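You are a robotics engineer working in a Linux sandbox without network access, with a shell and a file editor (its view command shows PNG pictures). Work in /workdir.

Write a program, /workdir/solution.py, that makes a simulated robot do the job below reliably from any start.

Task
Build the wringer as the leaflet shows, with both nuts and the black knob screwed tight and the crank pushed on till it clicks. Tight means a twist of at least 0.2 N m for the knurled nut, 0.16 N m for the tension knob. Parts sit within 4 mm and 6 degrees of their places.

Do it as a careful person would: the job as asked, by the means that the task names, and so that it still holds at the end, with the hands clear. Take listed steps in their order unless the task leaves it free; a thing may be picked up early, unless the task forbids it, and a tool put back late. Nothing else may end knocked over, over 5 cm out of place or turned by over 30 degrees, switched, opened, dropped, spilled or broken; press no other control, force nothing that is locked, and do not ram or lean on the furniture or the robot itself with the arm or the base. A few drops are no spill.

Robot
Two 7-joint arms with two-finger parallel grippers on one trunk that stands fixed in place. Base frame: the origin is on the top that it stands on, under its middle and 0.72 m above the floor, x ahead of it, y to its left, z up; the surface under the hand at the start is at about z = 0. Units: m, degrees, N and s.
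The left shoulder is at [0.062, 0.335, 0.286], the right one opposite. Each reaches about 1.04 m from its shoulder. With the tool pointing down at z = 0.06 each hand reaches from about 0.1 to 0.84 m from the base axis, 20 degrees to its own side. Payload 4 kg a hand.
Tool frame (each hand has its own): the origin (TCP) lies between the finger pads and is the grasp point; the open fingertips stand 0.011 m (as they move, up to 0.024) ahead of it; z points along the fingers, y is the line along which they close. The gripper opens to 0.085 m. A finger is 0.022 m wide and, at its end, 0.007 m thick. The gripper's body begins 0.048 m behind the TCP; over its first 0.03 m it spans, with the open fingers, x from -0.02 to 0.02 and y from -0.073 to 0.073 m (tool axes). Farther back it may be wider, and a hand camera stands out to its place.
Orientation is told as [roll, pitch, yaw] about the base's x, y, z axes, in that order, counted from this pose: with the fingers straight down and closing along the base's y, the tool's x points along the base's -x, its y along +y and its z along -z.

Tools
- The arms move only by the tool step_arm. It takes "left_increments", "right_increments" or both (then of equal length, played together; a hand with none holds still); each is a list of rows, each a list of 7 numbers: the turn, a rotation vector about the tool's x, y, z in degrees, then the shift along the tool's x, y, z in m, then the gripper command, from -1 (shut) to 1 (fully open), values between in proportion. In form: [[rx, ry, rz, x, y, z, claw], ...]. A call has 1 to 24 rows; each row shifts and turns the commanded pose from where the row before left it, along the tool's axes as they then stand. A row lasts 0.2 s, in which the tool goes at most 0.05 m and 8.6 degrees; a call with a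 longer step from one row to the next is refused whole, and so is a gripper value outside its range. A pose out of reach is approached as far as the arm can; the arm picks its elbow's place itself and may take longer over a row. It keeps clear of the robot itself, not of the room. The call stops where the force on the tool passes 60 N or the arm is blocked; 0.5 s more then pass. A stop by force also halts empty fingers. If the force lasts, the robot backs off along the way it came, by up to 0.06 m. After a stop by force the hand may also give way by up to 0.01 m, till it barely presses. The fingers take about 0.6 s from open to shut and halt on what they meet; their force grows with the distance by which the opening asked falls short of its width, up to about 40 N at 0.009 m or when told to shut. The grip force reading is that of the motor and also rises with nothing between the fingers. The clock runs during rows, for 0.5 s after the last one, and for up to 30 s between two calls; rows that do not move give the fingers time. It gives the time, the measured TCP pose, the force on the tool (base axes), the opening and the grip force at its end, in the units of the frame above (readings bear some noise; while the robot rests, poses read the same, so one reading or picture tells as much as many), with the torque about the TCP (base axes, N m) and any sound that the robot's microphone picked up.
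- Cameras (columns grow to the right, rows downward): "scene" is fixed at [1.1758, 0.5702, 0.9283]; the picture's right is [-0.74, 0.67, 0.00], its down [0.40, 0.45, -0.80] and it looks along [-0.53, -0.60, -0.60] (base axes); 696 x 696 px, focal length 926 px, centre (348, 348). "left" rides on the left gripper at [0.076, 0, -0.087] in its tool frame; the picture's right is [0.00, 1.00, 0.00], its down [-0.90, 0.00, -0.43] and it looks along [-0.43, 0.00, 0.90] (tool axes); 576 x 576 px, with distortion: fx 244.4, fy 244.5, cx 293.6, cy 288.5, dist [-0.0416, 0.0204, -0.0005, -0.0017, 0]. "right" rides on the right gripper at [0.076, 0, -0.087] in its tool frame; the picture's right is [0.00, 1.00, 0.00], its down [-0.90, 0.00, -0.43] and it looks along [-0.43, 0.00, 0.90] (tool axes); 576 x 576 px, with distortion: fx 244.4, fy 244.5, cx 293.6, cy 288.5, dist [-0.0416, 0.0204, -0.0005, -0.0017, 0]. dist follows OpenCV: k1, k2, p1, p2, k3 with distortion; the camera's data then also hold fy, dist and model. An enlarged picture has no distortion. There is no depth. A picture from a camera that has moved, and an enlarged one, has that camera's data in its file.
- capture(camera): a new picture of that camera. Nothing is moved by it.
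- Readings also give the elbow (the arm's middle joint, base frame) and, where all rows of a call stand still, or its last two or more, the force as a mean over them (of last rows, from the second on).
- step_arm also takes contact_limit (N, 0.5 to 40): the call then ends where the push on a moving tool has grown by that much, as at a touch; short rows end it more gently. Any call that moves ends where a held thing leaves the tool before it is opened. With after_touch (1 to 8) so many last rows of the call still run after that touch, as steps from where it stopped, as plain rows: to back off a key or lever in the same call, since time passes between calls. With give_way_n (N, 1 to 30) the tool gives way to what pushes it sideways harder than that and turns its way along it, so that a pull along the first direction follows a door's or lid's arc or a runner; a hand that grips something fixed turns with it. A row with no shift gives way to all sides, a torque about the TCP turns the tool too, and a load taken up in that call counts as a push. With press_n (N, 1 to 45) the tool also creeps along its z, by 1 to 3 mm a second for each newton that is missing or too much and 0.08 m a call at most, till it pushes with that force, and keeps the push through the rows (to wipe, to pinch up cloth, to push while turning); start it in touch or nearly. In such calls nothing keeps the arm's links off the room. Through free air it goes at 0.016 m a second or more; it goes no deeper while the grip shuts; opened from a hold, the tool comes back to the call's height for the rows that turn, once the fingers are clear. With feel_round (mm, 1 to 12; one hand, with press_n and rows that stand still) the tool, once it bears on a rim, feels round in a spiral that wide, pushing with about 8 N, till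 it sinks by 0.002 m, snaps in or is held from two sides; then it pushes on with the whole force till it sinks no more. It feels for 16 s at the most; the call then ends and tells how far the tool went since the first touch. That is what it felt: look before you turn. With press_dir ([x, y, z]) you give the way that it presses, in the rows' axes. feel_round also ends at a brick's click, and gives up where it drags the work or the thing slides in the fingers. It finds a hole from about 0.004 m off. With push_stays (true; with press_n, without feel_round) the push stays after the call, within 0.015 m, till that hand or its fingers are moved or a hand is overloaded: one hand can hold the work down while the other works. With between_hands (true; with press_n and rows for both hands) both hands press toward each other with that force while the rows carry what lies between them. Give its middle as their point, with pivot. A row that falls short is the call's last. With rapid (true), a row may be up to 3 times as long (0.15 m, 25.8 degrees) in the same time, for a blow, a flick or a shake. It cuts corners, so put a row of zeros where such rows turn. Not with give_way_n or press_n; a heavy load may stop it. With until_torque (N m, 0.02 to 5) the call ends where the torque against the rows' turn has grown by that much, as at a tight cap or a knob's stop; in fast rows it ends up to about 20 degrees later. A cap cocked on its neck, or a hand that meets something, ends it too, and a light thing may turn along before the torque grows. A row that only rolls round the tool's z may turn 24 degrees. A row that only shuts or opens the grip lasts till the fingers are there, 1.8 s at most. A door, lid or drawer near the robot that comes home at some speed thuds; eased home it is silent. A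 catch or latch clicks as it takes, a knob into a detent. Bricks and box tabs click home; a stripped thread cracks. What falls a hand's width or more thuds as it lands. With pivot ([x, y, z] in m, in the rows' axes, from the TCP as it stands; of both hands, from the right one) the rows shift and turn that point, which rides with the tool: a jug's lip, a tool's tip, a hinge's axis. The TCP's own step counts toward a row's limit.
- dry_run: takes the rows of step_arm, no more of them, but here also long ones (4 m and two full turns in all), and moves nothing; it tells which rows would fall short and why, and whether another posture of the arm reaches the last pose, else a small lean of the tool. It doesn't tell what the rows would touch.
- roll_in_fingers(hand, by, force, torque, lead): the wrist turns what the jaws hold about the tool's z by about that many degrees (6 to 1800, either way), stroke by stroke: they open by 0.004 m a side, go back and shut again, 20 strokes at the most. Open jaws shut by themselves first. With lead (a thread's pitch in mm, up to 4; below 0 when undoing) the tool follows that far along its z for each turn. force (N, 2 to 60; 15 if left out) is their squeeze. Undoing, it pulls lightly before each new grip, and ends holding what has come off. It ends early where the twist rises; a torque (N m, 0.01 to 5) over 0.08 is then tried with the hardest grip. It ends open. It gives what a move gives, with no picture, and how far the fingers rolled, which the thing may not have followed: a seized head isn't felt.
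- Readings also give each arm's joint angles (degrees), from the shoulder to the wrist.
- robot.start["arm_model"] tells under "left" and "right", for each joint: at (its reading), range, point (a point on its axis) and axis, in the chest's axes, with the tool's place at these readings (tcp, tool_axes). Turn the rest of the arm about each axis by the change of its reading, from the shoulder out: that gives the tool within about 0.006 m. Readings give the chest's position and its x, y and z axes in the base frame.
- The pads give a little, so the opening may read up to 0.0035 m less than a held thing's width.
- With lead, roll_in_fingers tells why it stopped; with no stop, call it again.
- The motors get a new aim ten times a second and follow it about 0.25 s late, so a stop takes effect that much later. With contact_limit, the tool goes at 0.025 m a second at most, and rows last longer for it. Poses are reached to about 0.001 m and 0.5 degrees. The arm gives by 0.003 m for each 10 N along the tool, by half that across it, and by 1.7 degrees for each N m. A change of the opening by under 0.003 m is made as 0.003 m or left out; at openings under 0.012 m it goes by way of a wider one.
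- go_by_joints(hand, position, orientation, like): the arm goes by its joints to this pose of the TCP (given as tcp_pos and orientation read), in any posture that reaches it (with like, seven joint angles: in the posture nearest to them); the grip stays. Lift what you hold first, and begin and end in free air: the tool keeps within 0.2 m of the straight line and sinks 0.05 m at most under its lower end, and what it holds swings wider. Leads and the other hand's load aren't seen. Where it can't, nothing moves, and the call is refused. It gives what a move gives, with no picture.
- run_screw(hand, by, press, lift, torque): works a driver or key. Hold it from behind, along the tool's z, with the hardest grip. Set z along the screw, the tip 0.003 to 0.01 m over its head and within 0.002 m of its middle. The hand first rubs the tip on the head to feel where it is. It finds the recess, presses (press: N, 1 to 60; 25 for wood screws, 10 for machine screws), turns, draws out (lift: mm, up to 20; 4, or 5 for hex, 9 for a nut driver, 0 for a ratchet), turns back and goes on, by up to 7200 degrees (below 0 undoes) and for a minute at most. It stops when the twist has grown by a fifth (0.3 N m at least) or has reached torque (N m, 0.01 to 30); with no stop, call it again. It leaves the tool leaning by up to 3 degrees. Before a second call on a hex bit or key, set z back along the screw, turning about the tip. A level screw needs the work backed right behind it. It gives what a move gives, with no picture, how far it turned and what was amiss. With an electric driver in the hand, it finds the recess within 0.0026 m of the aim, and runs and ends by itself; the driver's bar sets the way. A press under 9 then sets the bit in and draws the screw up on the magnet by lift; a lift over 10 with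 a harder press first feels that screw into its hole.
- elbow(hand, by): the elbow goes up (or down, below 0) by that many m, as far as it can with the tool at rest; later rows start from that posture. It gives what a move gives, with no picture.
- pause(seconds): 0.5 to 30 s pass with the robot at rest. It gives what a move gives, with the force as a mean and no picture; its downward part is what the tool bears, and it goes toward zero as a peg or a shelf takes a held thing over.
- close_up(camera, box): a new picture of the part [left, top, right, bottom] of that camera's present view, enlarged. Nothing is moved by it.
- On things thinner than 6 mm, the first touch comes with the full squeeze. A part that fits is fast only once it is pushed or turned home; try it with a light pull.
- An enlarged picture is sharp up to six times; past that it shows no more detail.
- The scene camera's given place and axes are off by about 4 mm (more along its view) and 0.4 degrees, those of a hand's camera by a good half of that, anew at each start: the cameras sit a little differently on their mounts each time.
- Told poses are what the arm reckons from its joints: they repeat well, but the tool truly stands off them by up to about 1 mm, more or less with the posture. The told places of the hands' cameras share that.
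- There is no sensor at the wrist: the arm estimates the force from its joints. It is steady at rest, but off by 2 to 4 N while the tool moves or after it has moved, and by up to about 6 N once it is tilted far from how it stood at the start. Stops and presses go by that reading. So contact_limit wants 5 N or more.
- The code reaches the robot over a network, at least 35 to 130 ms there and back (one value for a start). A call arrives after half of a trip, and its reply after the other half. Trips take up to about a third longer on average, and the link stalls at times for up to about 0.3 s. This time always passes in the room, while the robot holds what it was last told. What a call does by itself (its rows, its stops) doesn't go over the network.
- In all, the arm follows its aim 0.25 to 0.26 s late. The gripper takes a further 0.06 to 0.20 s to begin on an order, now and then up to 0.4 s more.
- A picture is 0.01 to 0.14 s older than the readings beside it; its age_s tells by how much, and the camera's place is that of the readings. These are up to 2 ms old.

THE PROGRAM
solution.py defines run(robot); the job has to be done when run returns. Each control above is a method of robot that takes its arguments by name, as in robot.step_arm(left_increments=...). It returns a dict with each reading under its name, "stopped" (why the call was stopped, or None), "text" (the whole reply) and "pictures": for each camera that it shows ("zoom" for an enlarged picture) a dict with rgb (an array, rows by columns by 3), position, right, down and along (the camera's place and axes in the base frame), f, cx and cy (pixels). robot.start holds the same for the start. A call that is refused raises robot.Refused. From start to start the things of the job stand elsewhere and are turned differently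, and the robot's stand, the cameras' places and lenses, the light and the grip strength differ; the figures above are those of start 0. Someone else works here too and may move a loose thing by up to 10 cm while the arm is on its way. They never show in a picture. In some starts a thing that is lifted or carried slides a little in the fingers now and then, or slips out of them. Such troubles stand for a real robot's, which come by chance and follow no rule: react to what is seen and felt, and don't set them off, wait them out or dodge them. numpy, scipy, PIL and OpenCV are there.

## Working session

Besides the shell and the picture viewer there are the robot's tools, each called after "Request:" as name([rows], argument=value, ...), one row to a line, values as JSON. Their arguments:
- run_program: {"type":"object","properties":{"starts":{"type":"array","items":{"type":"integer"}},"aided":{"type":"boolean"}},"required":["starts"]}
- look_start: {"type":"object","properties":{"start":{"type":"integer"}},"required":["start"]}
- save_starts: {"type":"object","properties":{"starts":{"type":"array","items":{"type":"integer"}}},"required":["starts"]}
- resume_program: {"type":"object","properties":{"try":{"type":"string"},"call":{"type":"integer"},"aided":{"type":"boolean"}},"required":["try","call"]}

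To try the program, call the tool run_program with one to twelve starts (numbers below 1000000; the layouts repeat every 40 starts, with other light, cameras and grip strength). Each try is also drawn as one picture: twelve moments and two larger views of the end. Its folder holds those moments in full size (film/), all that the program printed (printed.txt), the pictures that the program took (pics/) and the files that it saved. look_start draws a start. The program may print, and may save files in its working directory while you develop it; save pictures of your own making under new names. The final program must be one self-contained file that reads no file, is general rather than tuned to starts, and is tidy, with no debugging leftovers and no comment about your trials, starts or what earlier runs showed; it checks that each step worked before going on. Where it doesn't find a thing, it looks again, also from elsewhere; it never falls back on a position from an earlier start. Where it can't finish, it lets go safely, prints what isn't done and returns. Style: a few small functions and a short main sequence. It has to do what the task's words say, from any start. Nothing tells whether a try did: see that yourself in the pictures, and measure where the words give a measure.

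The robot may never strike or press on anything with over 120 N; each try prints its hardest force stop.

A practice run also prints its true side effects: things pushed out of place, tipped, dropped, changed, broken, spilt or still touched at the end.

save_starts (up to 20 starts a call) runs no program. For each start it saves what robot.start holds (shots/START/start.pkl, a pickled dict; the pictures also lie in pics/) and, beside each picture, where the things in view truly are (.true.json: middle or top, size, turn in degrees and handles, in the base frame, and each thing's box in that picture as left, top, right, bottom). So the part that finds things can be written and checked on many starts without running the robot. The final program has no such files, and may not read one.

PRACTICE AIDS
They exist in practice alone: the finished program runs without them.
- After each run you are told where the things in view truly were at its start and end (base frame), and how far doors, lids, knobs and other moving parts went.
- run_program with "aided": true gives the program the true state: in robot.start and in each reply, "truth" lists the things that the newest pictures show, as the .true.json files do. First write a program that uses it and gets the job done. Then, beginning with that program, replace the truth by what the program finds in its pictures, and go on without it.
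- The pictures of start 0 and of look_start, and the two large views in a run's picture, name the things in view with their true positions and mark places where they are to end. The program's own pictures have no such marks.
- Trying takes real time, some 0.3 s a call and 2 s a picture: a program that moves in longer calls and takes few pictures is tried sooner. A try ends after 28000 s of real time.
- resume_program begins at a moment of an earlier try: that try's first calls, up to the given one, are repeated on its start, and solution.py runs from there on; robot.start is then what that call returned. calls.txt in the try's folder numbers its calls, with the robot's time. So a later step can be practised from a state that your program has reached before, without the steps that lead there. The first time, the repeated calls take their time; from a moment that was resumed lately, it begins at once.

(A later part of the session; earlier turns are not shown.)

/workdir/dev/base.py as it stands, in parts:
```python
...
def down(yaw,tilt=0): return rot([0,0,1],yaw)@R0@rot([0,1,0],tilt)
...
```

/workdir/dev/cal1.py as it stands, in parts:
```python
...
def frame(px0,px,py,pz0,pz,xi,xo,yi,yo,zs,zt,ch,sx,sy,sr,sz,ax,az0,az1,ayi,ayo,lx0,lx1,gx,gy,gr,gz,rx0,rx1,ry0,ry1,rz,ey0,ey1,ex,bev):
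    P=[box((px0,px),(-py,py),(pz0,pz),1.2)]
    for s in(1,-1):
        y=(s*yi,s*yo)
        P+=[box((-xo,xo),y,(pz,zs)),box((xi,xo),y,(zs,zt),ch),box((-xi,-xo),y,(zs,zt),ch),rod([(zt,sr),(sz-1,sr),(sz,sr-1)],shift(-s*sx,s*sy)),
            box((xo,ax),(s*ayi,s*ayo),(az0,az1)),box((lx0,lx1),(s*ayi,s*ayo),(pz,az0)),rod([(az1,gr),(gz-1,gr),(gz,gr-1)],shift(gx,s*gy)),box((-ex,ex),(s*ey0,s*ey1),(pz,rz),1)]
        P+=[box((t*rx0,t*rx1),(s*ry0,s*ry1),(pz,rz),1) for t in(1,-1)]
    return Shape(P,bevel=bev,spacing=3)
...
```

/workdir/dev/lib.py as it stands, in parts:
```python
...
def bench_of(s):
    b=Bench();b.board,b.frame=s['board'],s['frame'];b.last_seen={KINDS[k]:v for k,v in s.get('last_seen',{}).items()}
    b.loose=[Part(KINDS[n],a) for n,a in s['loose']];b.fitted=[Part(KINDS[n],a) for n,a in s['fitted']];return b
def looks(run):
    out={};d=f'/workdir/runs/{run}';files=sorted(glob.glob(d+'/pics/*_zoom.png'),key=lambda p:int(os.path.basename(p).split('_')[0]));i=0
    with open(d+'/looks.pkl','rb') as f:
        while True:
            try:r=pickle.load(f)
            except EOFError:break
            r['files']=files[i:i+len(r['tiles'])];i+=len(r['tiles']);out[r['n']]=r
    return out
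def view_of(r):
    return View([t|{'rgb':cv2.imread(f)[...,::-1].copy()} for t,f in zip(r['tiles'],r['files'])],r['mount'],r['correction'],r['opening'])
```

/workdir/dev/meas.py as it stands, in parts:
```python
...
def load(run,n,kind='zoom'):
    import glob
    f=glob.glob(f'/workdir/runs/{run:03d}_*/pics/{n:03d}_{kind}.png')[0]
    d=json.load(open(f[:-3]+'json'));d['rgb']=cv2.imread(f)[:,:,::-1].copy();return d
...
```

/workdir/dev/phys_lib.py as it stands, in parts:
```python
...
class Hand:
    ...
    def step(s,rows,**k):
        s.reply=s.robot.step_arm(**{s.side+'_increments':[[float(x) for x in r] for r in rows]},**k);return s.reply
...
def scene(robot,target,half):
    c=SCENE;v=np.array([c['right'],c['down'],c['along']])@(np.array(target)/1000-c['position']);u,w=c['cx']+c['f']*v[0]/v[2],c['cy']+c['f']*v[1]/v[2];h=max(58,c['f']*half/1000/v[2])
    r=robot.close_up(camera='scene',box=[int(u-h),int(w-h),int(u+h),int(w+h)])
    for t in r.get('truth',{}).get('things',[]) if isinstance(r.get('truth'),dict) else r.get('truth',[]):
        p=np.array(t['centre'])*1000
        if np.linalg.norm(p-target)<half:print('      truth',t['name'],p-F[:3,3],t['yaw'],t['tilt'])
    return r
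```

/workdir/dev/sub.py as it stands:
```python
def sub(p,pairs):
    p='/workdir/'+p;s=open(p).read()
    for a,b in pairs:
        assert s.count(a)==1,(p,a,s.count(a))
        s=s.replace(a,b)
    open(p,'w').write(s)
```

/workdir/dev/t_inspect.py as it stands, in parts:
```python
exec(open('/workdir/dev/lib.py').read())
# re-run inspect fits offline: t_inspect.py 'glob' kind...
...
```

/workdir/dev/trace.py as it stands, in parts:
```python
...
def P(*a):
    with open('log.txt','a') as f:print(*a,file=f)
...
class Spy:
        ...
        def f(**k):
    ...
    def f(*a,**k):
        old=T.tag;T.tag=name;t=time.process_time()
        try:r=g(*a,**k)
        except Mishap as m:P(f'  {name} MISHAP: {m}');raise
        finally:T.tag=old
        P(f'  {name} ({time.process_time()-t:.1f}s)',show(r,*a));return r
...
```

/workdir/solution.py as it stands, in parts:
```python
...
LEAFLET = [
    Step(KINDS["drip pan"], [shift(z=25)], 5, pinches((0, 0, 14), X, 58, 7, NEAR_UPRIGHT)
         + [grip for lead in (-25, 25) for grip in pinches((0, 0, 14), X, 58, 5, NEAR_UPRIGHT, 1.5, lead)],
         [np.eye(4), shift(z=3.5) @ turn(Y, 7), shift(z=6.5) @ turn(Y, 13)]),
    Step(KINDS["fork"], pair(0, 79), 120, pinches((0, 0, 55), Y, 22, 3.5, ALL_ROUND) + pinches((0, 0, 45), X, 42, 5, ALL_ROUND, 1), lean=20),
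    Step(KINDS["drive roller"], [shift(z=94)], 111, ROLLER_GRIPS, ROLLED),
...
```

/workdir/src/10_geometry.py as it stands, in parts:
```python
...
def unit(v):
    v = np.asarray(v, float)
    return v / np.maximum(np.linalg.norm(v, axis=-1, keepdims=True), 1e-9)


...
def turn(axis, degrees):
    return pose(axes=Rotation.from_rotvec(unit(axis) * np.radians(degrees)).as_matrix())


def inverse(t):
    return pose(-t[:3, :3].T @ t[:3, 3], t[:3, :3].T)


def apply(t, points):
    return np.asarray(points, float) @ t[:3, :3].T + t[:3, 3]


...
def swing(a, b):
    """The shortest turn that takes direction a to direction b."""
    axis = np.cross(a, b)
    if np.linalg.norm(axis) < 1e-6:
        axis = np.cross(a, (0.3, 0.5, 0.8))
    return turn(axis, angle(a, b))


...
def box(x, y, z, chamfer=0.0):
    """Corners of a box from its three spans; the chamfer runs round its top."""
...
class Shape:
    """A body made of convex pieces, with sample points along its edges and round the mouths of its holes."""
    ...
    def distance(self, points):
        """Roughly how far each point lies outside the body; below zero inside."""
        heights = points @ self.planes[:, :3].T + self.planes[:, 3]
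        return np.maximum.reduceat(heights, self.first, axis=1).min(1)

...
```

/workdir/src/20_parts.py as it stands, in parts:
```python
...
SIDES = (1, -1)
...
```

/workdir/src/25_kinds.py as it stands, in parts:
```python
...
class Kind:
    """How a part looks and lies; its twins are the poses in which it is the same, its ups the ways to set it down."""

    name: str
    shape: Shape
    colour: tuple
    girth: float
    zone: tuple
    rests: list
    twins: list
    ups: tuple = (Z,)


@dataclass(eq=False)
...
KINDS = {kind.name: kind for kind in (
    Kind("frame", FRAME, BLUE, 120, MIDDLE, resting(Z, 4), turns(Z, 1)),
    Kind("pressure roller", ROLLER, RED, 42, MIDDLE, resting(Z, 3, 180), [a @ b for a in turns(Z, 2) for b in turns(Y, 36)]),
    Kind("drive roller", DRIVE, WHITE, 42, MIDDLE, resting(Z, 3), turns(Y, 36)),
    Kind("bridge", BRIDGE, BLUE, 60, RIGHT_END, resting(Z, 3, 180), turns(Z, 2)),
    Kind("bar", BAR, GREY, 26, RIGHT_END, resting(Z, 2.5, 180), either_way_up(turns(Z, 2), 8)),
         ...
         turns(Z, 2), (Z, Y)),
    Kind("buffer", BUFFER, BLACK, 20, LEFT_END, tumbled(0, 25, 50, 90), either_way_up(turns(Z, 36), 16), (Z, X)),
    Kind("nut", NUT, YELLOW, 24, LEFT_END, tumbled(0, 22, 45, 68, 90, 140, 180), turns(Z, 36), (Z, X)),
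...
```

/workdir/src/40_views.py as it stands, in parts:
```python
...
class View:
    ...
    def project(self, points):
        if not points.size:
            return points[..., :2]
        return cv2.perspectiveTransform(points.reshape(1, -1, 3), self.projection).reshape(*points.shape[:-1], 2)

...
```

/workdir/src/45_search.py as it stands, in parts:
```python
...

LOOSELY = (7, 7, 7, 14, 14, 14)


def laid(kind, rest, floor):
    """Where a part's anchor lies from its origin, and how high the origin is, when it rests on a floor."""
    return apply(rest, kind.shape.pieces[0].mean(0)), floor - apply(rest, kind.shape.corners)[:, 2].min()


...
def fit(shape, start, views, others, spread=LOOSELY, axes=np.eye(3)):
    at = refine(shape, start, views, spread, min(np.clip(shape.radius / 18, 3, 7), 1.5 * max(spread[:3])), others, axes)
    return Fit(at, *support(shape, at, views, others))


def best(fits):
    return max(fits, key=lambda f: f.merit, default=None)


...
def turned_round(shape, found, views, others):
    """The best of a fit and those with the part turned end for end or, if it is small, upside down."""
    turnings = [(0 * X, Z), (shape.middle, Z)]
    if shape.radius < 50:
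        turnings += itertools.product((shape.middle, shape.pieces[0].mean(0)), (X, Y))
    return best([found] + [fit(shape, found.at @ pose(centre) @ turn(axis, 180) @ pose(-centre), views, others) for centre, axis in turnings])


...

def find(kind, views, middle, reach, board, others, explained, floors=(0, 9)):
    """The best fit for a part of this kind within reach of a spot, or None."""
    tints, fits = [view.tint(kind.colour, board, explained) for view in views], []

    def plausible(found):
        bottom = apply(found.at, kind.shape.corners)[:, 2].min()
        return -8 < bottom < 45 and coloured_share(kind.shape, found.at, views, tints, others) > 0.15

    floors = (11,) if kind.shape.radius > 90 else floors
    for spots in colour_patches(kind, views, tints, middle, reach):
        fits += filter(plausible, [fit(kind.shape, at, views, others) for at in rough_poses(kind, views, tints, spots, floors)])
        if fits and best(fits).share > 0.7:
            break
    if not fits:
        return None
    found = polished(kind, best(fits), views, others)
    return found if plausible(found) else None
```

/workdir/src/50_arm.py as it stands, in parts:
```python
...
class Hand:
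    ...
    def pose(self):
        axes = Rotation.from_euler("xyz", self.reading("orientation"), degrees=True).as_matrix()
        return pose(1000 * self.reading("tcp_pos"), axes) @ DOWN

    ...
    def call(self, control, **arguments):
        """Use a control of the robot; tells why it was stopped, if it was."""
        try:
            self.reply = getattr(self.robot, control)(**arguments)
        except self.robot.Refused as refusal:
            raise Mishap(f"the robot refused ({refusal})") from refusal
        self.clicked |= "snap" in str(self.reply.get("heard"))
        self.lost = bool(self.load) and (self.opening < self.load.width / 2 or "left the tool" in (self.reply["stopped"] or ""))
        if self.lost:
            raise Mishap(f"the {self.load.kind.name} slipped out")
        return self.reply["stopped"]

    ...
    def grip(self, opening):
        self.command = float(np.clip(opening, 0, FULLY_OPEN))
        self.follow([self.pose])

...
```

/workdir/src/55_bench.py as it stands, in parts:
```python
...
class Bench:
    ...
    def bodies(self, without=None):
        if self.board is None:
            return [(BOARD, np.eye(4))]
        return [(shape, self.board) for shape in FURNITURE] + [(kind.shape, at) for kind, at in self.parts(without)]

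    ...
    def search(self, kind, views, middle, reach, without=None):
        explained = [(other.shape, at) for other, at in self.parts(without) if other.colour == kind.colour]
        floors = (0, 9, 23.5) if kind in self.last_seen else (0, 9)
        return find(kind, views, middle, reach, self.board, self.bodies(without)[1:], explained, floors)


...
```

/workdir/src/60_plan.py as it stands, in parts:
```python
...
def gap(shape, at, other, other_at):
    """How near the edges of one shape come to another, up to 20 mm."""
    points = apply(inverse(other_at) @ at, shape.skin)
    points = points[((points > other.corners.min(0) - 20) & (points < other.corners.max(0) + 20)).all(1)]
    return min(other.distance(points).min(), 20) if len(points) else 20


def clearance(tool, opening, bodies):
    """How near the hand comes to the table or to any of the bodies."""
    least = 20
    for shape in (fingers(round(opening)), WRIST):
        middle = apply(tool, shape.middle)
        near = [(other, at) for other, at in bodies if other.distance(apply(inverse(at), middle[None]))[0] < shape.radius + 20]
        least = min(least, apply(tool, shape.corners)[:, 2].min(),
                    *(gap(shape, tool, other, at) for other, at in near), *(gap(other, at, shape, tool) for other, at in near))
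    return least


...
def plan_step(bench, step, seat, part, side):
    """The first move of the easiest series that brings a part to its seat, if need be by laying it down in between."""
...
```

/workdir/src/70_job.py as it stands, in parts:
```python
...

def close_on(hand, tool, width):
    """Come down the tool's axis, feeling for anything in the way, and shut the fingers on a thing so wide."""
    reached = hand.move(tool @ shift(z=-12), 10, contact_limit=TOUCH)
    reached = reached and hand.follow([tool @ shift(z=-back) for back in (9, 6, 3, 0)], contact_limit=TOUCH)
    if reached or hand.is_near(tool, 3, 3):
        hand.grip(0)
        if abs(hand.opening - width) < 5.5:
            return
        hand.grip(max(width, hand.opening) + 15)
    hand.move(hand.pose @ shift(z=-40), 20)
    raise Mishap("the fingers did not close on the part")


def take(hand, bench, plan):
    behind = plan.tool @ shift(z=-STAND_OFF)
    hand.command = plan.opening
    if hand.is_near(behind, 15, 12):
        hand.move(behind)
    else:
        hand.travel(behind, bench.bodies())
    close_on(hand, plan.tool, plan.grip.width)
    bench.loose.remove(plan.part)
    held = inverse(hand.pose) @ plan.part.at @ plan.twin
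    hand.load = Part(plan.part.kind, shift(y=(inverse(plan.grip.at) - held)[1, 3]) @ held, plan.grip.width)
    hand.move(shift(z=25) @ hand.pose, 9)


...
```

```bash
cd /workdir && cat > /tmp/e3.py <<'EOF'
import sys; sys.path.insert(0,'/workdir/dev')
from sub import sub
sub('src/45_search.py',[
('''    return best([found] + [fit(shape, found.at @ pose(centre) @ turn(axis, 180) @ pose(-centre), views, others) for centre, axis in turnings])
''','''    fits = [found] + [fit(shape, found.at @ pose(centre) @ turn(axis, 180) @ pose(-centre), views, others) for centre, axis in turnings]
    return max(fits, key=lambda f: f.merit - 0.1 * min(5, *np.abs(lowest(shape, f.at) - np.array(FLOORS))))
'''),
('''        bottom = apply(found.at, kind.shape.corners)[:, 2].min()
        return -8 < bottom < 45 and''','''        return -8 < lowest(kind.shape, found.at) < 45 and'''),
("floor - apply(rest, kind.shape.corners)[:, 2].min()","floor - lowest(kind.shape, rest)"),
("LOOSELY = (7, 7, 7, 14, 14, 14)\n",'''LOOSELY = (7, 7, 7, 14, 14, 14)
FLOORS = (0, 9)  # the heights of the table and of the kit board


def lowest(shape, at):
    return apply(at, shape.corners)[:, 2].min()
'''),
("explained, floors=(0, 9)):","explained, floors=FLOORS):"),
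])
sub('src/55_bench.py',[("floors = (0, 9, 23.5) if kind in self.last_seen else (0, 9)","floors = (*FLOORS, 23.5) if kind in self.last_seen else FLOORS")])
sub('src/60_plan.py',[("apply(tool, shape.corners)[:, 2].min(),\n                    *(gap","lowest(shape, tool),\n                    *(gap")])
sub('src/25_kinds.py',[
('''    """How a part looks and lies; its twins are the poses in which it is the same, its ups the ways to set it down."""''',
'''    """How a part looks and lies; its twins are the poses in which it is the same, its ups the ways to set it down,
    and squeeze is how far under its width the fingers are told to close."""'''),
("    ups: tuple = (Z,)\n","    ups: tuple = (Z,)\n    squeeze: float = np.inf\n"),
("16), (Z, X)),","16), (Z, X), 5),")])
sub('src/50_arm.py',[("(self.opening < self.load.width / 2 or","(self.opening < self.command + 1.5 or")])
sub('src/70_job.py',[("def close_on(hand, tool, width):","def close_on(hand, tool, width, squeeze=np.inf):"),
("        hand.grip(0)\n        if abs(hand.opening - width) < 5.5:","        hand.grip(width - squeeze)\n        if abs(hand.opening - width) < min(5.5, squeeze - 1.5):"),
("close_on(hand, plan.tool, plan.grip.width)","close_on(hand, plan.tool, plan.grip.width, plan.part.kind.squeeze)")])
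EOF
python3 /tmp/e3.py; grep -v '^   look' runs/019_start25/log.txt | sed -n '/== STEP 0/,/== STEP 1/p' | cut -c1-250
```

```text
== STEP 0 drip pan call 38 wall 139 cpu 30
  choose (0.1s) drip pan cost 0.3 seats True w 58 open 75 lean 0/0 part [434.5 104.9  11.2] [ -0.    0.  -90.2] goal [ 0.  0. 25.] [0. 0. 0.]
   [39] 65.9 step_ r [10] p[433.9  43.9 142.2] o[0.1, 0.0, 179.9] F[0.3, 0.5, -1.5] w85.1 j[ 30  41 -25  82  19  61 -60]   
   [44] 68.4 step_ r [7] p[434.6 105.2 107.6] o[0.1, 0.0, 179.9] F[0.0, -0.1, -1.9] w85.1 j[ 36  49 -25  74  21  62 -64]   
    shaken 0.72->0.72/50
  inspect (0.5s) [434.9 105.    7.4] [ -0.    0.  -90.2] err[-0.1  0.  -1.6] tilt 0.0/0
  choose (0.0s) drip pan cost 0.3 seats True w 58 open 75 lean 0/0 part [434.9 105.    7.4] [ -0.    0.  -90.2] goal [ 0.  0. 25.] [0. 0. 0.]
   [49] 69.9 step_ r [1] p[434.6 105.1 104.3] o[0.1, 0.0, 180.0] F[-0.6, 0.3, -1.7] w75.2 j[ 37  49 -25  74  21  62 -64]   
   [50] 72.8 step_ r {'right_increments': 6, 'contact_limit': 8} p[435.  104.9  45.4] o[0.0, -0.2, 179.7] F[0.1, 1.4, -1.0] w75.2 j[ 37  54 -23  76  22  54 -65]   
   [51] 74.2 step_ r {'right_increments': 4, 'contact_limit': 8} p[435.3 104.8  34.5] o[0.0, -0.2, 179.6] F[0.6, 0.5, -1.5] w75.2 j[ 37  55 -22  77  23  53 -65]   
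   [52] 75.9 step_ r [1] p[435.4 105.   34.9] o[-0.3, 0.1, 179.6] F[-0.1, 1.1, -1.8] w58.0 j[ 37  54 -22  77  23  52 -66]   
   [53] 77.1 step_ r [3] p[435.1 104.5  60. ] o[-0.3, 0.1, 179.6] F[-0.7, 0.5, -2.8] w58.0 j[ 37  52 -23  77  22  55 -65]   
  take (0.0s) held-vs-plan [-0.5 -0.1  0.9] [-0.3 -0.1 -0.2]
   [54] 82.5 step_ r [24] p[ 399.9 -277.2  161.2] o[-0.3, -0.2, -90.5] F[-0.2, 0.6, -1.2] w58.0 j[-27  24 -47 116  23  50  57]   
   [55] 83.7 step_ r [3] p[ 400.  -277.4   80.2] o[-0.3, -0.1, -90.1] F[-0.1, 0.1, -1.4] w58.0 j[-19  32 -38 122  34  36  47]   
    shaken 0.68->0.71/19
  track_frame (0.0s) 0.55/21 [ 398.8 -281.2    0.8] [-0.   0.  -0.3]
  sight (0.3s) held change (tool axes) [ 0.5 -0.4  2.5] [-0.4  1.1  0.5] seated [ 399.4 -280.9   55.8] [-179.3    1.    90.1] err[-0.5 -0.4 -3.8] tilt 1.0/0
   [60] 85.5 step_ r {'right_increments': 2, 'contact_limit': 8} p[ 399.  -280.7   66.7] o[-0.5, -0.8, -90.1] F[-0.5, 0.6, -1.8] w58.0 j[-17  34 -35 123  36  34  45]   
   [61] 87.1 step_ r {'right_increments': 5, 'contact_limit': 8} p[ 399.3 -281.    52.9] o[-0.9, -1.0, -90.2] F[0.5, 0.9, -1.1] w58.0 j[-15  36 -33 123  38  33  44]   
  slide_in (0.0s) SHORT -2.9 off [-0.1 -0.1 -2.9]
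   [62] 88.1 step_ r [1] p[ 399.7 -281.1   52.9] o[-0.9, -1.1, -89.8] F[-0.4, 0.1, -0.2] w66.5 j[-15  36 -33 123  38  33  44]   
   [63] 90.3 step_ r {'right_increments': 5, 'contact_limit': 15} p[ 400.1 -280.    92.9] o[-0.8, -1.0, -89.8] F[-0.3, 0.1, -1.0] w66.5 j[-19  31 -39 121  32  39  49]   
   [64] 91.1 step_ r [1] p[ 400.1 -280.1  118. ] o[-0.8, -1.0, -89.9] F[-0.3, 0.5, -1.1] w66.5 j[-22  28 -42 119  28  44  52]   
  deliver (0.3s) 
   [69] 96.6 step_ r [22] p[ 341.1 -349.7  341.5] o[-12.6, 3.0, 178.5] F[-0.5, 0.6, -1.4] w66.5 j[-54  -4 -32 105 -15  80  23]   
   [71] 99.2 step_ r [9] p[ 321.5 -214.   336.7] o[13.0, 6.7, -178.1] F[0.1, 0.3, -1.7] w66.5 j[-60 -19 -74 104  -4  78 -12]   
  track_frame (0.1s) 0.61/87 [ 399.2 -278.7   -0. ] [ 0.   0.  -0.2]
    shaken 0.73->0.73/44
  seen_near (0.5s) drip pan 0.73/44 OFF 4.5 vs seat [-0.9 -0.7 -2.9] [0.7 0.7 0.3] err[-0.5  1.4 -2.9] tilt 1.0/0
  is_seated MISHAP: the drip pan is not in its seat
  choose (0.0s) drip pan cost 0.5 seats True w 58 open 75 lean 1/0 part [ 398.4 -279.4   22.1] [0.7 0.7 0.1] goal [ 0.  0. 25.] [0. 0. 0.]
   [76] 104.8 step_ r [21] p[ 460.4 -280.9  152.9] o[-0.9, 1.0, -89.6] F[-0.2, 0.8, -0.5] w85.1 j[-144  -31 -132  106  -28   56  115]   
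   [81] 110.7 step_ r [24] p[ 410.5 -280.4  265.6] o[-0.6, 0.8, -89.9] F[-0.1, 0.0, -0.8] w85.1 j[-131  -16 -123  103  -15   70  102]   
   [82] 113.3 step_ r [10] p[ 399.9 -280.9  118.6] o[-0.6, 0.7, -89.9] F[-0.2, 0.4, -0.8] w85.1 j[-142  -28 -133  120  -30   45  117]   
    shaken 0.64->0.65/50
  inspect (2.2s) [ 398.3 -280.6   24. ] [ 0.  -0.  -0.3] err[-0.7  0.4 -1. ] tilt 0.0/0
  choose (0.0s) drip pan cost 0.4 seats True w 58 open 75 lean 0/0 part [ 398.3 -280.6   24. ] [ 0.  -0.  -0.3] goal [ 0.  0. 25.] [0. 0. 0.]
   [87] 117.0 step_ r [1] p[ 399.4 -280.7  121.3] o[0.0, -0.1, -90.4] F[-0.4, 0.9, -0.7] w75.2 j[-140  -27 -132  120  -29   44  116]   
   [88] 119.9 step_ r {'right_increments': 6, 'contact_limit': 8} p[ 398.2 -280.8   61.8] o[0.0, -0.1, -90.4] F[-0.8, 0.1, -1.6] w75.2 j[-146  -34 -140  124  -39   35  125]   
   [89] 121.3 step_ r {'right_increments': 4, 'contact_limit': 8} p[ 398.  -279.9   50.5] o[0.0, -0.1, -90.4] F[-0.7, 0.0, -1.2] w75.2 j[-147  -36 -141  125  -42   33  127]   
   [90] 123.0 step_ r [1] p[ 398.8 -280.4   51. ] o[0.5, 0.1, -90.1] F[2.7, -1.1, -1.2] w58.0 j[-148  -35 -142  125  -42   32  128]   
   [91] 124.2 step_ r [3] p[ 398.  -280.    76.2] o[0.3, 0.0, -90.1] F[-1.2, 0.6, -2.8] w58.0 j[-144  -32 -137  124  -37   37  123]   
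  take (0.0s) held-vs-plan [-0.2  0.2  0.4] [ 0.5 -0.1  0.2]
   [92] 127.8 step_ r [14] p[ 399.  -279.3   78.6] o[0.5, 0.3, -90.0] F[-0.9, 1.3, -1.3] w58.0 j[-145  -32 -138  124  -37   37  123]   
    shaken 0.66->0.69/19
  track_frame (0.0s) 0.56/20 [ 399.  -279.8    1. ] [ 0.  -0.  -0.3]
  sight (0.4s) held change (tool axes) [ 0.3 -0.5  3.3] [-0.3  1.2  0.3] seated [ 399.4 -279.4   56.2] [179.8   1.1  90.2] err[-0.3 -0.2 -4.7] tilt 1.4/0
   [97] 129.6 step_ r {'right_increments': 2, 'contact_limit': 8} p[ 399.6 -278.6   66.5] o[0.2, -1.2, -90.0] F[-0.7, 1.0, -1.4] w58.0 j[-144  -34 -138  124  -38   35  122]   
   [98] 131.2 step_ r {'right_increments': 5, 'contact_limit': 8} p[ 400.  -279.5   52.7] o[0.2, -1.1, -89.6] F[-0.8, 1.0, -2.2] w58.0 j[-146  -36 -141  124  -40   33  125]   
  slide_in (0.0s) SHORT -3.5 off [ 0.6 -0.1 -3.5]
   [99] 132.3 step_ r [1] p[ 400.  -279.3   52.9] o[0.2, -1.2, -89.5] F[-0.9, 1.1, -1.1] w66.5 j[-146  -36 -140  124  -40   33  125]   
   [100] 134.5 step_ r {'right_increments': 4, 'contact_limit': 15} p[ 399.  -278.7   93.5] o[0.2, -1.2, -89.5] F[-0.2, 0.6, -2.7] w66.5 j[-140  -31 -134  122  -33   40  119]   
   [101] 135.3 step_ r [1] p[ 398.6 -278.9  118.3] o[0.2, -1.1, -89.5] F[0.0, -0.3, -1.3] w66.5 j[-138  -28 -131  120  -30   44  116]   
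  deliver (0.4s) 
   [106] 140.9 step_ r [22] p[ 342.6 -348.2  341. ] o[-13.0, 3.0, 178.4] F[-0.3, 0.7, -1.4] w66.5 j[-123    8 -110  104   -6   78   13]   
   [111] 144.0 step_ r [9] p[ 321.4 -213.   336.4] o[13.0, 6.6, -178.2] F[-0.4, 0.5, -1.4] w66.5 j[-114    2 -150  104   16   79  -38]   
  track_frame (0.1s) 0.59/87 [ 399.1 -278.7    0.8] [ 0.   0.  -0.2]
    shaken 0.79->0.79/44
  seen_near (0.7s) drip pan 0.79/44 OFF 2.8 vs seat [-0.5  0.5 -1.8] [0.3 0.9 0.6] err[-1.2  1.7 -1. ] tilt 0.9/0
  is_seated (0.7s) 
== STEP 1 fork call 115 wall 294 cpu 35
```

```bash
cd /workdir && cat > dev/t_drop.py <<'EOF'
exec(open('/workdir/dev/lib.py').read())
STEPS=[(st,se) for st in LEAFLET for se in st.seats]
UPS={'fork':[Z,Y,X,-Z],'block':[Z,Y,X],'buffer':[Z,X],'nut':[Z,-Z,X],'knob':[X,Y,-Z,(0.93,0,0.37)],'crank':[X,-X],'bar':[Z],'bridge':[Z],'feed board':[Z],'drip pan':[Z],'drive roller':[Z],'pressure roller':[Z]}
def one(a):
    n,seed=a;rng=np.random.default_rng(seed*100+n);run=['019_start3','019_start5','019_start36'][seed%3]
    b=bench_of(pickle.load(open(f'/workdir/runs/{run}/state{n}.pkl','rb'))['bench']);step,seat=STEPS[n];k=step.kind
    part=[p for p in b.loose if p.kind is k][0];p0=apply(part.at,k.shape.middle)
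    for _ in range(500):
        xy=p0+rng.uniform(0,0.6)*(b.frame[:3,3]-p0)+rng.normal(0,60,3);up=UPS[k.name][rng.integers(len(UPS[k.name]))]
        rest=turn(Z,rng.uniform(0,360))@swing(unit(up),Z)
        for floor in (0,9):
            at=pose(np.r_[xy[:2],floor]-apply(rest,k.shape.middle)*(1,1,0)+Z*laid(k,rest,0)[1])@rest
            g=min(min(gap(k.shape,at,o,oa),gap(o,oa,k.shape,at)) for o,oa in b.bodies(part))
            if g>-0.3:break
        if g>-0.3:break
    part.at=at;out=f'{k.name} up{np.round(up,1)} at{apply(inverse(b.frame)@at,k.shape.middle)} gap {min(gap(k.shape,at,o,oa) for o,oa in b.bodies(part)[1:]):.0f}:';t=time.time();ok=False;cs=[]
    for i in range(5):
        p=plan_step(b,step,seat,part,-1)
        if p.cost==np.inf:break
        cs.append(round(p.cost))
        if p.seats:ok=True;break
        part.at=b.frame@p.goal
    return k.name,ok,len(cs),time.time()-t,out+str(cs)
import multiprocessing as mp,collections
R=mp.Pool(2).map(one,[(n,s) for n in map(int,sys.argv[2:]) for s in range(int(sys.argv[1]))],1)
for k in dict.fromkeys(r[0] for r in R):
    r=[x for x in R if x[0]==k];print(k,'ok',sum(x[1] for x in r),'/',len(r),'moves',collections.Counter(x[2] for x in r if x[1]),f'max {max(x[3] for x in r):.0f}s')
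    for x in r:
        if not x[1]:print('    ',x[4],f'{x[3]:.0f}s')
EOF
timeout 560 python3 dev/t_drop.py 24 0 1 3 5 7 9 10 11 13 14 15
```

```text
drip pan ok 24 / 24 moves Counter({1: 24}) max 1s
fork ok 18 / 24 moves Counter({3: 7, 1: 6, 2: 5}) max 2s
     fork up[1. 0. 0.] at[ 33.9 275.2  29.7] gap 5:[] 0s
     fork up[-0. -0. -1.] at[  1.  247.6  38.7] gap 8:[] 0s
     fork up[-0. -0. -1.] at[ -5.  189.9  39. ] gap 18:[] 0s
     fork up[1. 0. 0.] at[101.2 110.1  30.5] gap 3:[] 0s
     fork up[0. 1. 0.] at[-98.4  40.3  20. ] gap 2:[] 0s
     fork up[0. 0. 1.] at[-78.5  66.9  39. ] gap 3:[] 0s
drive roller ok 21 / 24 moves Counter({1: 21}) max 1s
     drive roller up[0. 0. 1.] at[165.1  76.3  29.9] gap 0:[] 1s
     drive roller up[0. 0. 1.] at[-90.   44.2  29.9] gap 4:[] 1s
     drive roller up[0. 0. 1.] at[267.8  44.4  20.9] gap 11:[] 1s
block ok 14 / 24 moves Counter({1: 8, 2: 4, 3: 2}) max 1s
     block up[0. 1. 0.] at[ 19.4 183.2  19.9] gap 4:[] 0s
     block up[0. 1. 0.] at[-40.7 210.1  20.4] gap 17:[] 0s
     block up[1. 0. 0.] at[95.8 99.9 29.9] gap 1:[] 0s
     block up[1. 0. 0.] at[ -4.1 207.7  30.4] gap 20:[] 0s
     block up[1. 0. 0.] at[143.2 234.6  29.9] gap 18:[] 0s
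     block up[0. 1. 0.] at[  7.2 228.2  20.4] gap 20:[] 0s
     block up[1. 0. 0.] at[210.1 249.   30.3] gap 8:[] 0s
     block up[1. 0. 0.] at[-14.7 194.7  30.4] gap 20:[] 0s
     block up[1. 0. 0.] at[  1.6 197.6  30.4] gap 20:[] 0s
     block up[0. 1. 0.] at[-102.9  126.4   11.4] gap 18:[] 0s
buffer ok 24 / 24 moves Counter({1: 13, 2: 7, 3: 4}) max 6s
bar ok 20 / 24 moves Counter({1: 20}) max 1s
     bar up[0. 0. 1.] at[  49.1 -267.1   13. ] gap -0:[] 0s
     bar up[0. 0. 1.] at[  85.9 -257.9   13. ] gap -0:[] 0s
     bar up[0. 0. 1.] at[ -54.  -182.9   13.1] gap 14:[] 0s
     bar up[0. 0. 1.] at[  50.  -189.1   13.1] gap 7:[] 1s
bridge ok 23 / 24 moves Counter({1: 23}) max 1s
     bridge up[0. 0. 1.] at[ -70.8 -178.3   16.2] gap 2:[] 0s
nut ok 23 / 24 moves Counter({1: 11, 3: 9, 2: 3}) max 5s
     nut up[-0. -0. -1.] at[ 54.4 277.3  16.6] gap 6:[] 1s
knob ok 22 / 24 moves Counter({1: 11, 2: 11}) max 1s
     knob up[-0. -0. -1.] at[ -8.9 174.4  31.8] gap 7:[] 0s
     knob up[0.9 0.  0.4] at[ 26.6 164.6  21.2] gap 1:[] 1s
feed board ok 0 / 24 moves Counter() max 0s
     feed board up[0. 0. 1.] at[ -15.  -242.1   12.9] gap 17:[] 0s
     feed board up[0. 0. 1.] at[  85.9 -213.1   12.5] gap 20:[] 0s
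     feed board up[0. 0. 1.] at[  98.4 -213.1   12.6] gap 3:[] 0s
     feed board up[0. 0. 1.] at[  13.3 -308.8   12.9] gap 20:[] 0s
     feed board up[0. 0. 1.] at[  98.2 -206.3   12.5] gap 20:[] 0s
     feed board up[0. 0. 1.] at[  57.1 -320.7   12.6] gap 20:[] 0s
     feed board up[0. 0. 1.] at[  39.1 -319.3   12.9] gap 20:[] 0s
     feed board up[0. 0. 1.] at[ 169.3 -298.2   12.5] gap 20:[] 0s
     feed board up[0. 0. 1.] at[ -45.9 -236.5   12.6] gap 20:[] 0s
     feed board up[0. 0. 1.] at[ -28.3 -328.5   12.9] gap 20:[] 0s
     feed board up[0. 0. 1.] at[ 165.7 -237.5   12.5] gap 3:[] 0s
     feed board up[0. 0. 1.] at[  87.4 -265.7   12.6] gap 20:[] 0s
     feed board up[0. 0. 1.] at[ -15.1 -293.8   12.9] gap 7:[] 0s
     feed board up[0. 0. 1.] at[  71.3 -333.4   12.5] gap 20:[] 0s
     feed board up[0. 0. 1.] at[ 135.9 -269.2   12.6] gap 20:[] 0s
     feed board up[0. 0. 1.] at[ 172.  -203.4   12.9] gap 20:[] 0s
     feed board up[0. 0. 1.] at[ 164.  -322.3   12.5] gap 20:[] 0s
     feed board up[0. 0. 1.] at[  66.4 -286.6   12.6] gap 0:[] 0s
     feed board up[0. 0. 1.] at[ 151.3 -148.8   12.9] gap 20:[] 0s
     feed board up[0. 0. 1.] at[ 100.1 -242.7   12.5] gap 20:[] 0s
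     feed board up[0. 0. 1.] at[ 171.1 -402.4   12.6] gap 20:[] 0s
     feed board up[0. 0. 1.] at[  45.3 -214.4   12.9] gap 20:[] 0s
     feed board up[0. 0. 1.] at[ 114.8 -310.6   12.5] gap 20:[] 0s
     feed board up[0. 0. 1.] at[   0.3 -317.8   12.6] gap 20:[] 0s
crank ok 0 / 24 moves Counter() max 0s
     crank up[-1. -0. -0.] at[ -0.2 346.6  18.9] gap 6:[] 0s
     crank up[1. 0. 0.] at[-140.6  121.6   10.6] gap 20:[] 0s
     crank up[1. 0. 0.] at[ 12.3 208.1  19.4] gap 16:[] 0s
     crank up[-1. -0. -0.] at[-169.9  262.     9.9] gap 20:[] 0s
     crank up[-1. -0. -0.] at[120.8  93.3  19.6] gap 15:[] 0s
     crank up[1. 0. 0.] at[-114.3   99.7   19.4] gap 0:[] 0s
     crank up[1. 0. 0.] at[ 88.1 300.6  18.9] gap 20:[] 0s
     crank up[1. 0. 0.] at[-143.8  102.3   10.6] gap 20:[] 0s
     crank up[-1. -0. -0.] at[-81.4 250.6  19.4] gap 20:[] 0s
     crank up[1. 0. 0.] at[ 35.9 252.9  19. ] gap 5:[] 0s
     crank up[1. 0. 0.] at[-160.3  146.9   10.6] gap 20:[] 0s
     crank up[-1. -0. -0.] at[-11.8 379.7  19.3] gap 13:[] 0s
     crank up[-1. -0. -0.] at[ 25.3 216.5  19. ] gap 5:[] 0s
     crank up[1. 0. 0.] at[-100.2  276.7   19.6] gap 7:[] 0s
     crank up[-1. -0. -0.] at[-33.1 240.7  19.4] gap 1:[] 0s
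     crank up[-1. -0. -0.] at[-84.4 260.5  18.9] gap 3:[] 0s
     crank up[1. 0. 0.] at[-42.5 202.   19.6] gap 17:[] 0s
     crank up[1. 0. 0.] at[134.9 229.2  19.4] gap 20:[] 0s
     crank up[1. 0. 0.] at[-66.4 249.8  18.9] gap 3:[] 0s
     crank up[1. 0. 0.] at[-78.9 165.8  19.6] gap 20:[] 0s
     crank up[1. 0. 0.] at[  0.9 224.   19.4] gap 7:[] 0s
     crank up[1. 0. 0.] at[-131.    85.9   10. ] gap 20:[] 0s
     crank up[-1. -0. -0.] at[-60.8 154.4  19.6] gap 3:[] 0s
     crank up[-1. -0. -0.] at[ 39.1 218.8  19.4] gap 20:[] 0s
```

```bash
cd /workdir && python3 - <<'EOF'
exec(open('/workdir/dev/lib.py').read())
import json
for s in range(0,40):
    d=json.load(open(glob.glob(f'shots/{s}/pics/*scene.true.json')[0]));th=d['things'] if isinstance(d,dict) else d
    T={}
    for x in th:T.setdefault(x['name'],[]).append(x)
    if s==0:print(list(T))
    o=np.array(T['drive roller'][0]['centre'])*1000-(141,9,0);o[2]=0
    if s%4==0:print(s,*[f"{n[:6]} {np.array(T[n][0]['centre'])*1000-o} t{T[n][0].get('tilt')} {T[n][0].get('turn')}" for n in('feed board','crank','pressure bar','bridge plate') if n in T])
L=looks('019_start3');print([(n,r['tag']) for n,r in L.items()][:12])
v=view_of(L[5]);cv2.imwrite('/tmp/m.jpg',cv2.resize((v.rgb[...,::-1]*255).astype('uint8'),None,fx=0.8,fy=0.8))
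EOF
```

```text
['drip pan', 'drive roller', 'pressure roller', 'bearing fork', 'pressure block', 'rubber buffer', 'pressure bar', 'bridge plate', 'feed board', 'knurled nut', 'tension knob', 'crank']
0 feed b [  85. -293.   21.] t0 None crank [-39. 286.  49.] t90 None pressu [  85. -215.   21.] t0 None bridge [ 118. -446.   15.] t17 None
4 feed b [  85. -293.   21.] t0 None crank [-39. 286.  49.] t90 None pressu [  85. -215.   21.] t0 None bridge [  85. -385.   24.] t0 None
8 feed b [  85. -293.   21.] t0 None crank [-39. 286.  49.] t90 None pressu [  85. -215.   21.] t0 None bridge [  52. -420.   23.] t14 None
12 feed b [  85. -293.   21.] t0 None crank [-39. 286.  49.] t90 None pressu [  85. -215.   21.] t0 None bridge [  78. -441.   19.] t5 None
16 feed b [  85. -293.   21.] t0 None crank [-39. 286.  49.] t90 None pressu [  85. -215.   21.] t0 None bridge [  56. -423.   21.] t20 None
20 feed b [  85. -293.   21.] t0 None crank [-39. 286.  49.] t90 None pressu [  85. -215.   21.] t0 None bridge [  52. -439.   18.] t5 None
24 feed b [  85. -293.   21.] t0 None crank [-39. 286.  49.] t90 None pressu [  85. -215.   21.] t0 None bridge [  85. -385.   24.] t0 None
28 feed b [  85. -293.   21.] t0 None crank [-39. 286.  49.] t90 None pressu [  85. -215.   21.] t0 None bridge [  85. -385.   24.] t0 None
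32 feed b [  85. -293.   21.] t0 None crank [-39. 286.  49.] t90 None pressu [  85. -215.   21.] t0 None bridge [  85. -385.   24.] t0 None
36 feed b [  85. -293.   21.] t0 None crank [-39. 286.  49.] t90 None pressu [  85. -215.   21.] t0 None bridge [ 134. -427.   20.] t22 None
[(1, 'take_stock'), (2, 'take_stock'), (3, 'take_stock'), (4, 'take_stock'), (5, 'take_stock'), (6, 'take_stock'), (7, 'take_stock'), (8, 'inspect'), (9, 'inspect'), (10, 'sight'), (11, 'seen_near'), (12, 'seen_near')]
```

View /tmp/m.jpg

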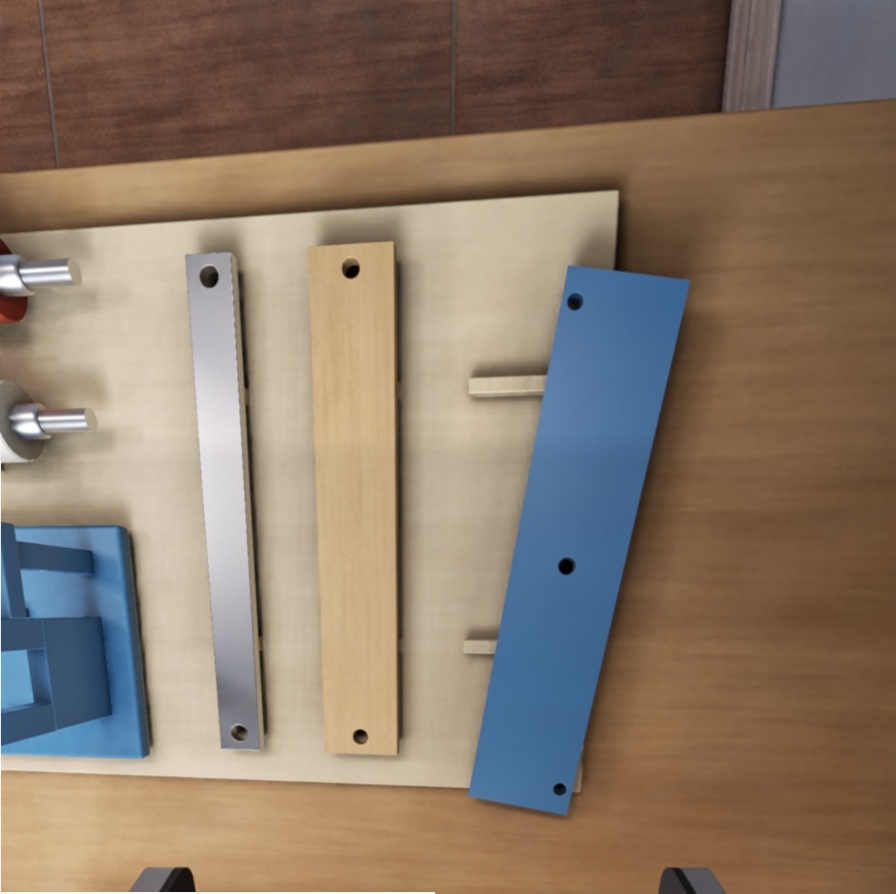

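```bash
cd /workdir && python3 - <<'EOF'
exec(open('/workdir/dev/lib.py').read())
rng=np.random.default_rng(0)
for name in('fork','block','crank','knob','nut','drip pan'):
    k=KINDS[name];sh=k.shape;P=rng.uniform(sh.corners.min(0),sh.corners.max(0),(200000,3));P=P[sh.distance(P)<0]
    w=np.ones(len(P))
    if name=='knob':w[P[:,2]<24]=6
    c=(P*w[:,None]).sum(0)/w.sum()
    C=sh.corners[ConvexHull(sh.corners).vertices]-c;res=[]
    for u in unit(rng.normal(size=(300,3))):
        for st in np.geomspace(.03,.002,400):
            h=C@u;p=C[h.argmin()];u=unit(u+st*unit(p-(p@u)*u))
        res.append(np.r_[u,-(C@u).min()])
    res=np.array(res);U=res[:,:3].copy()
    if name in('fork','block','drip pan'):U[:,:2]=abs(U[:,:2])
    if name in('knob','nut'):U=np.c_[np.hypot(U[:,0],U[:,1]),0*U[:,0],U[:,2]]
    left=np.ones(len(U),bool);print(name,'com',c)
    while left.any():
        i=np.flatnonzero(left)[0];m=left&(U@U[i]>0.995);left&=~m
        if m.sum()>2:print('   ',' '.join(f'{x:.2f}' for x in U[m].mean(0)),f'p={m.mean():.2f} h={res[m,3].mean():.1f}')
L=looks('019_start3');r=L[5];v=view_of(r);b=r['state']['board']
R=Shape([box((85+s*72-4,85+s*72+4),(y-w,y+w),(9,17)) for s in SIDES for y,w in((-215,13),(-293,23),(-385,30))])
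img=(v.rgb[...,::-1]*255).astype('uint8').copy()
for p in v.project(apply(b,R.skin)):cv2.circle(img,tuple(np.int32(p)),1,(0,0,255),-1)
cv2.imwrite('/tmp/m.jpg',cv2.resize(img[430:860,220:800],None,fx=1.5,fy=1.5))
EOF
```

```text
fork com [ 0.  -0.  27.8]
    0.00 1.00 0.00 p=0.67 h=11.0
    0.00 0.00 1.00 p=0.09 h=27.8
    0.00 0.00 -1.00 p=0.05 h=32.2
    1.00 0.00 0.00 p=0.16 h=21.1
block com [-0.   0.  12.3]
    0.00 0.00 1.00 p=0.17 h=12.3
    1.00 0.00 0.00 p=0.15 h=21.0
    0.00 1.00 -0.00 p=0.57 h=11.0
    0.79 0.00 -0.61 p=0.09 h=22.4
crank com [  0.   36.5 -39.2]
    1.00 -0.00 -0.00 p=0.39 h=10.6
    0.00 0.95 0.32 p=0.09 h=25.5
    -1.00 -0.00 -0.00 p=0.38 h=10.6
    0.63 -0.59 -0.50 p=0.01 h=23.6
    0.01 -0.73 -0.68 p=0.05 h=25.7
    -0.99 -0.13 -0.11 p=0.01 h=13.6
knob com [-0.  -0.1 30.9]
    0.00 0.00 -1.00 p=0.16 h=15.1
    0.91 0.00 0.41 p=0.79 h=15.5
    0.73 0.00 -0.68 p=0.05 h=21.0
nut com [-0. -0.  9.]
    1.00 0.00 -0.00 p=0.33 h=13.4
    0.00 0.00 -1.00 p=0.24 h=6.1
    0.00 0.00 1.00 p=0.43 h=9.0
drip pan com [-0.1 -0.5  7.6]
    0.33 0.00 -0.94 p=0.02 h=25.0
    0.87 0.00 0.49 p=0.02 h=28.9
    0.00 0.00 -1.00 p=0.27 h=16.4
    0.65 0.00 -0.76 p=0.01 h=31.2
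    0.00 0.00 1.00 p=0.30 h=7.8
    0.00 1.00 0.00 p=0.03 h=99.9
    0.19 0.00 -0.98 p=0.01 h=21.6
    0.55 0.00 0.84 p=0.02 h=22.2
    0.94 0.00 0.33 p=0.02 h=29.7
    1.00 0.00 0.00 p=0.20 h=28.9
    0.99 0.00 0.17 p=0.02 h=29.7
    0.87 0.00 -0.49 p=0.02 h=33.1
    0.77 0.00 0.63 p=0.01 h=27.1
    0.22 0.00 0.97 p=0.02 h=13.9
    0.96 0.00 -0.26 p=0.01 h=32.0
```

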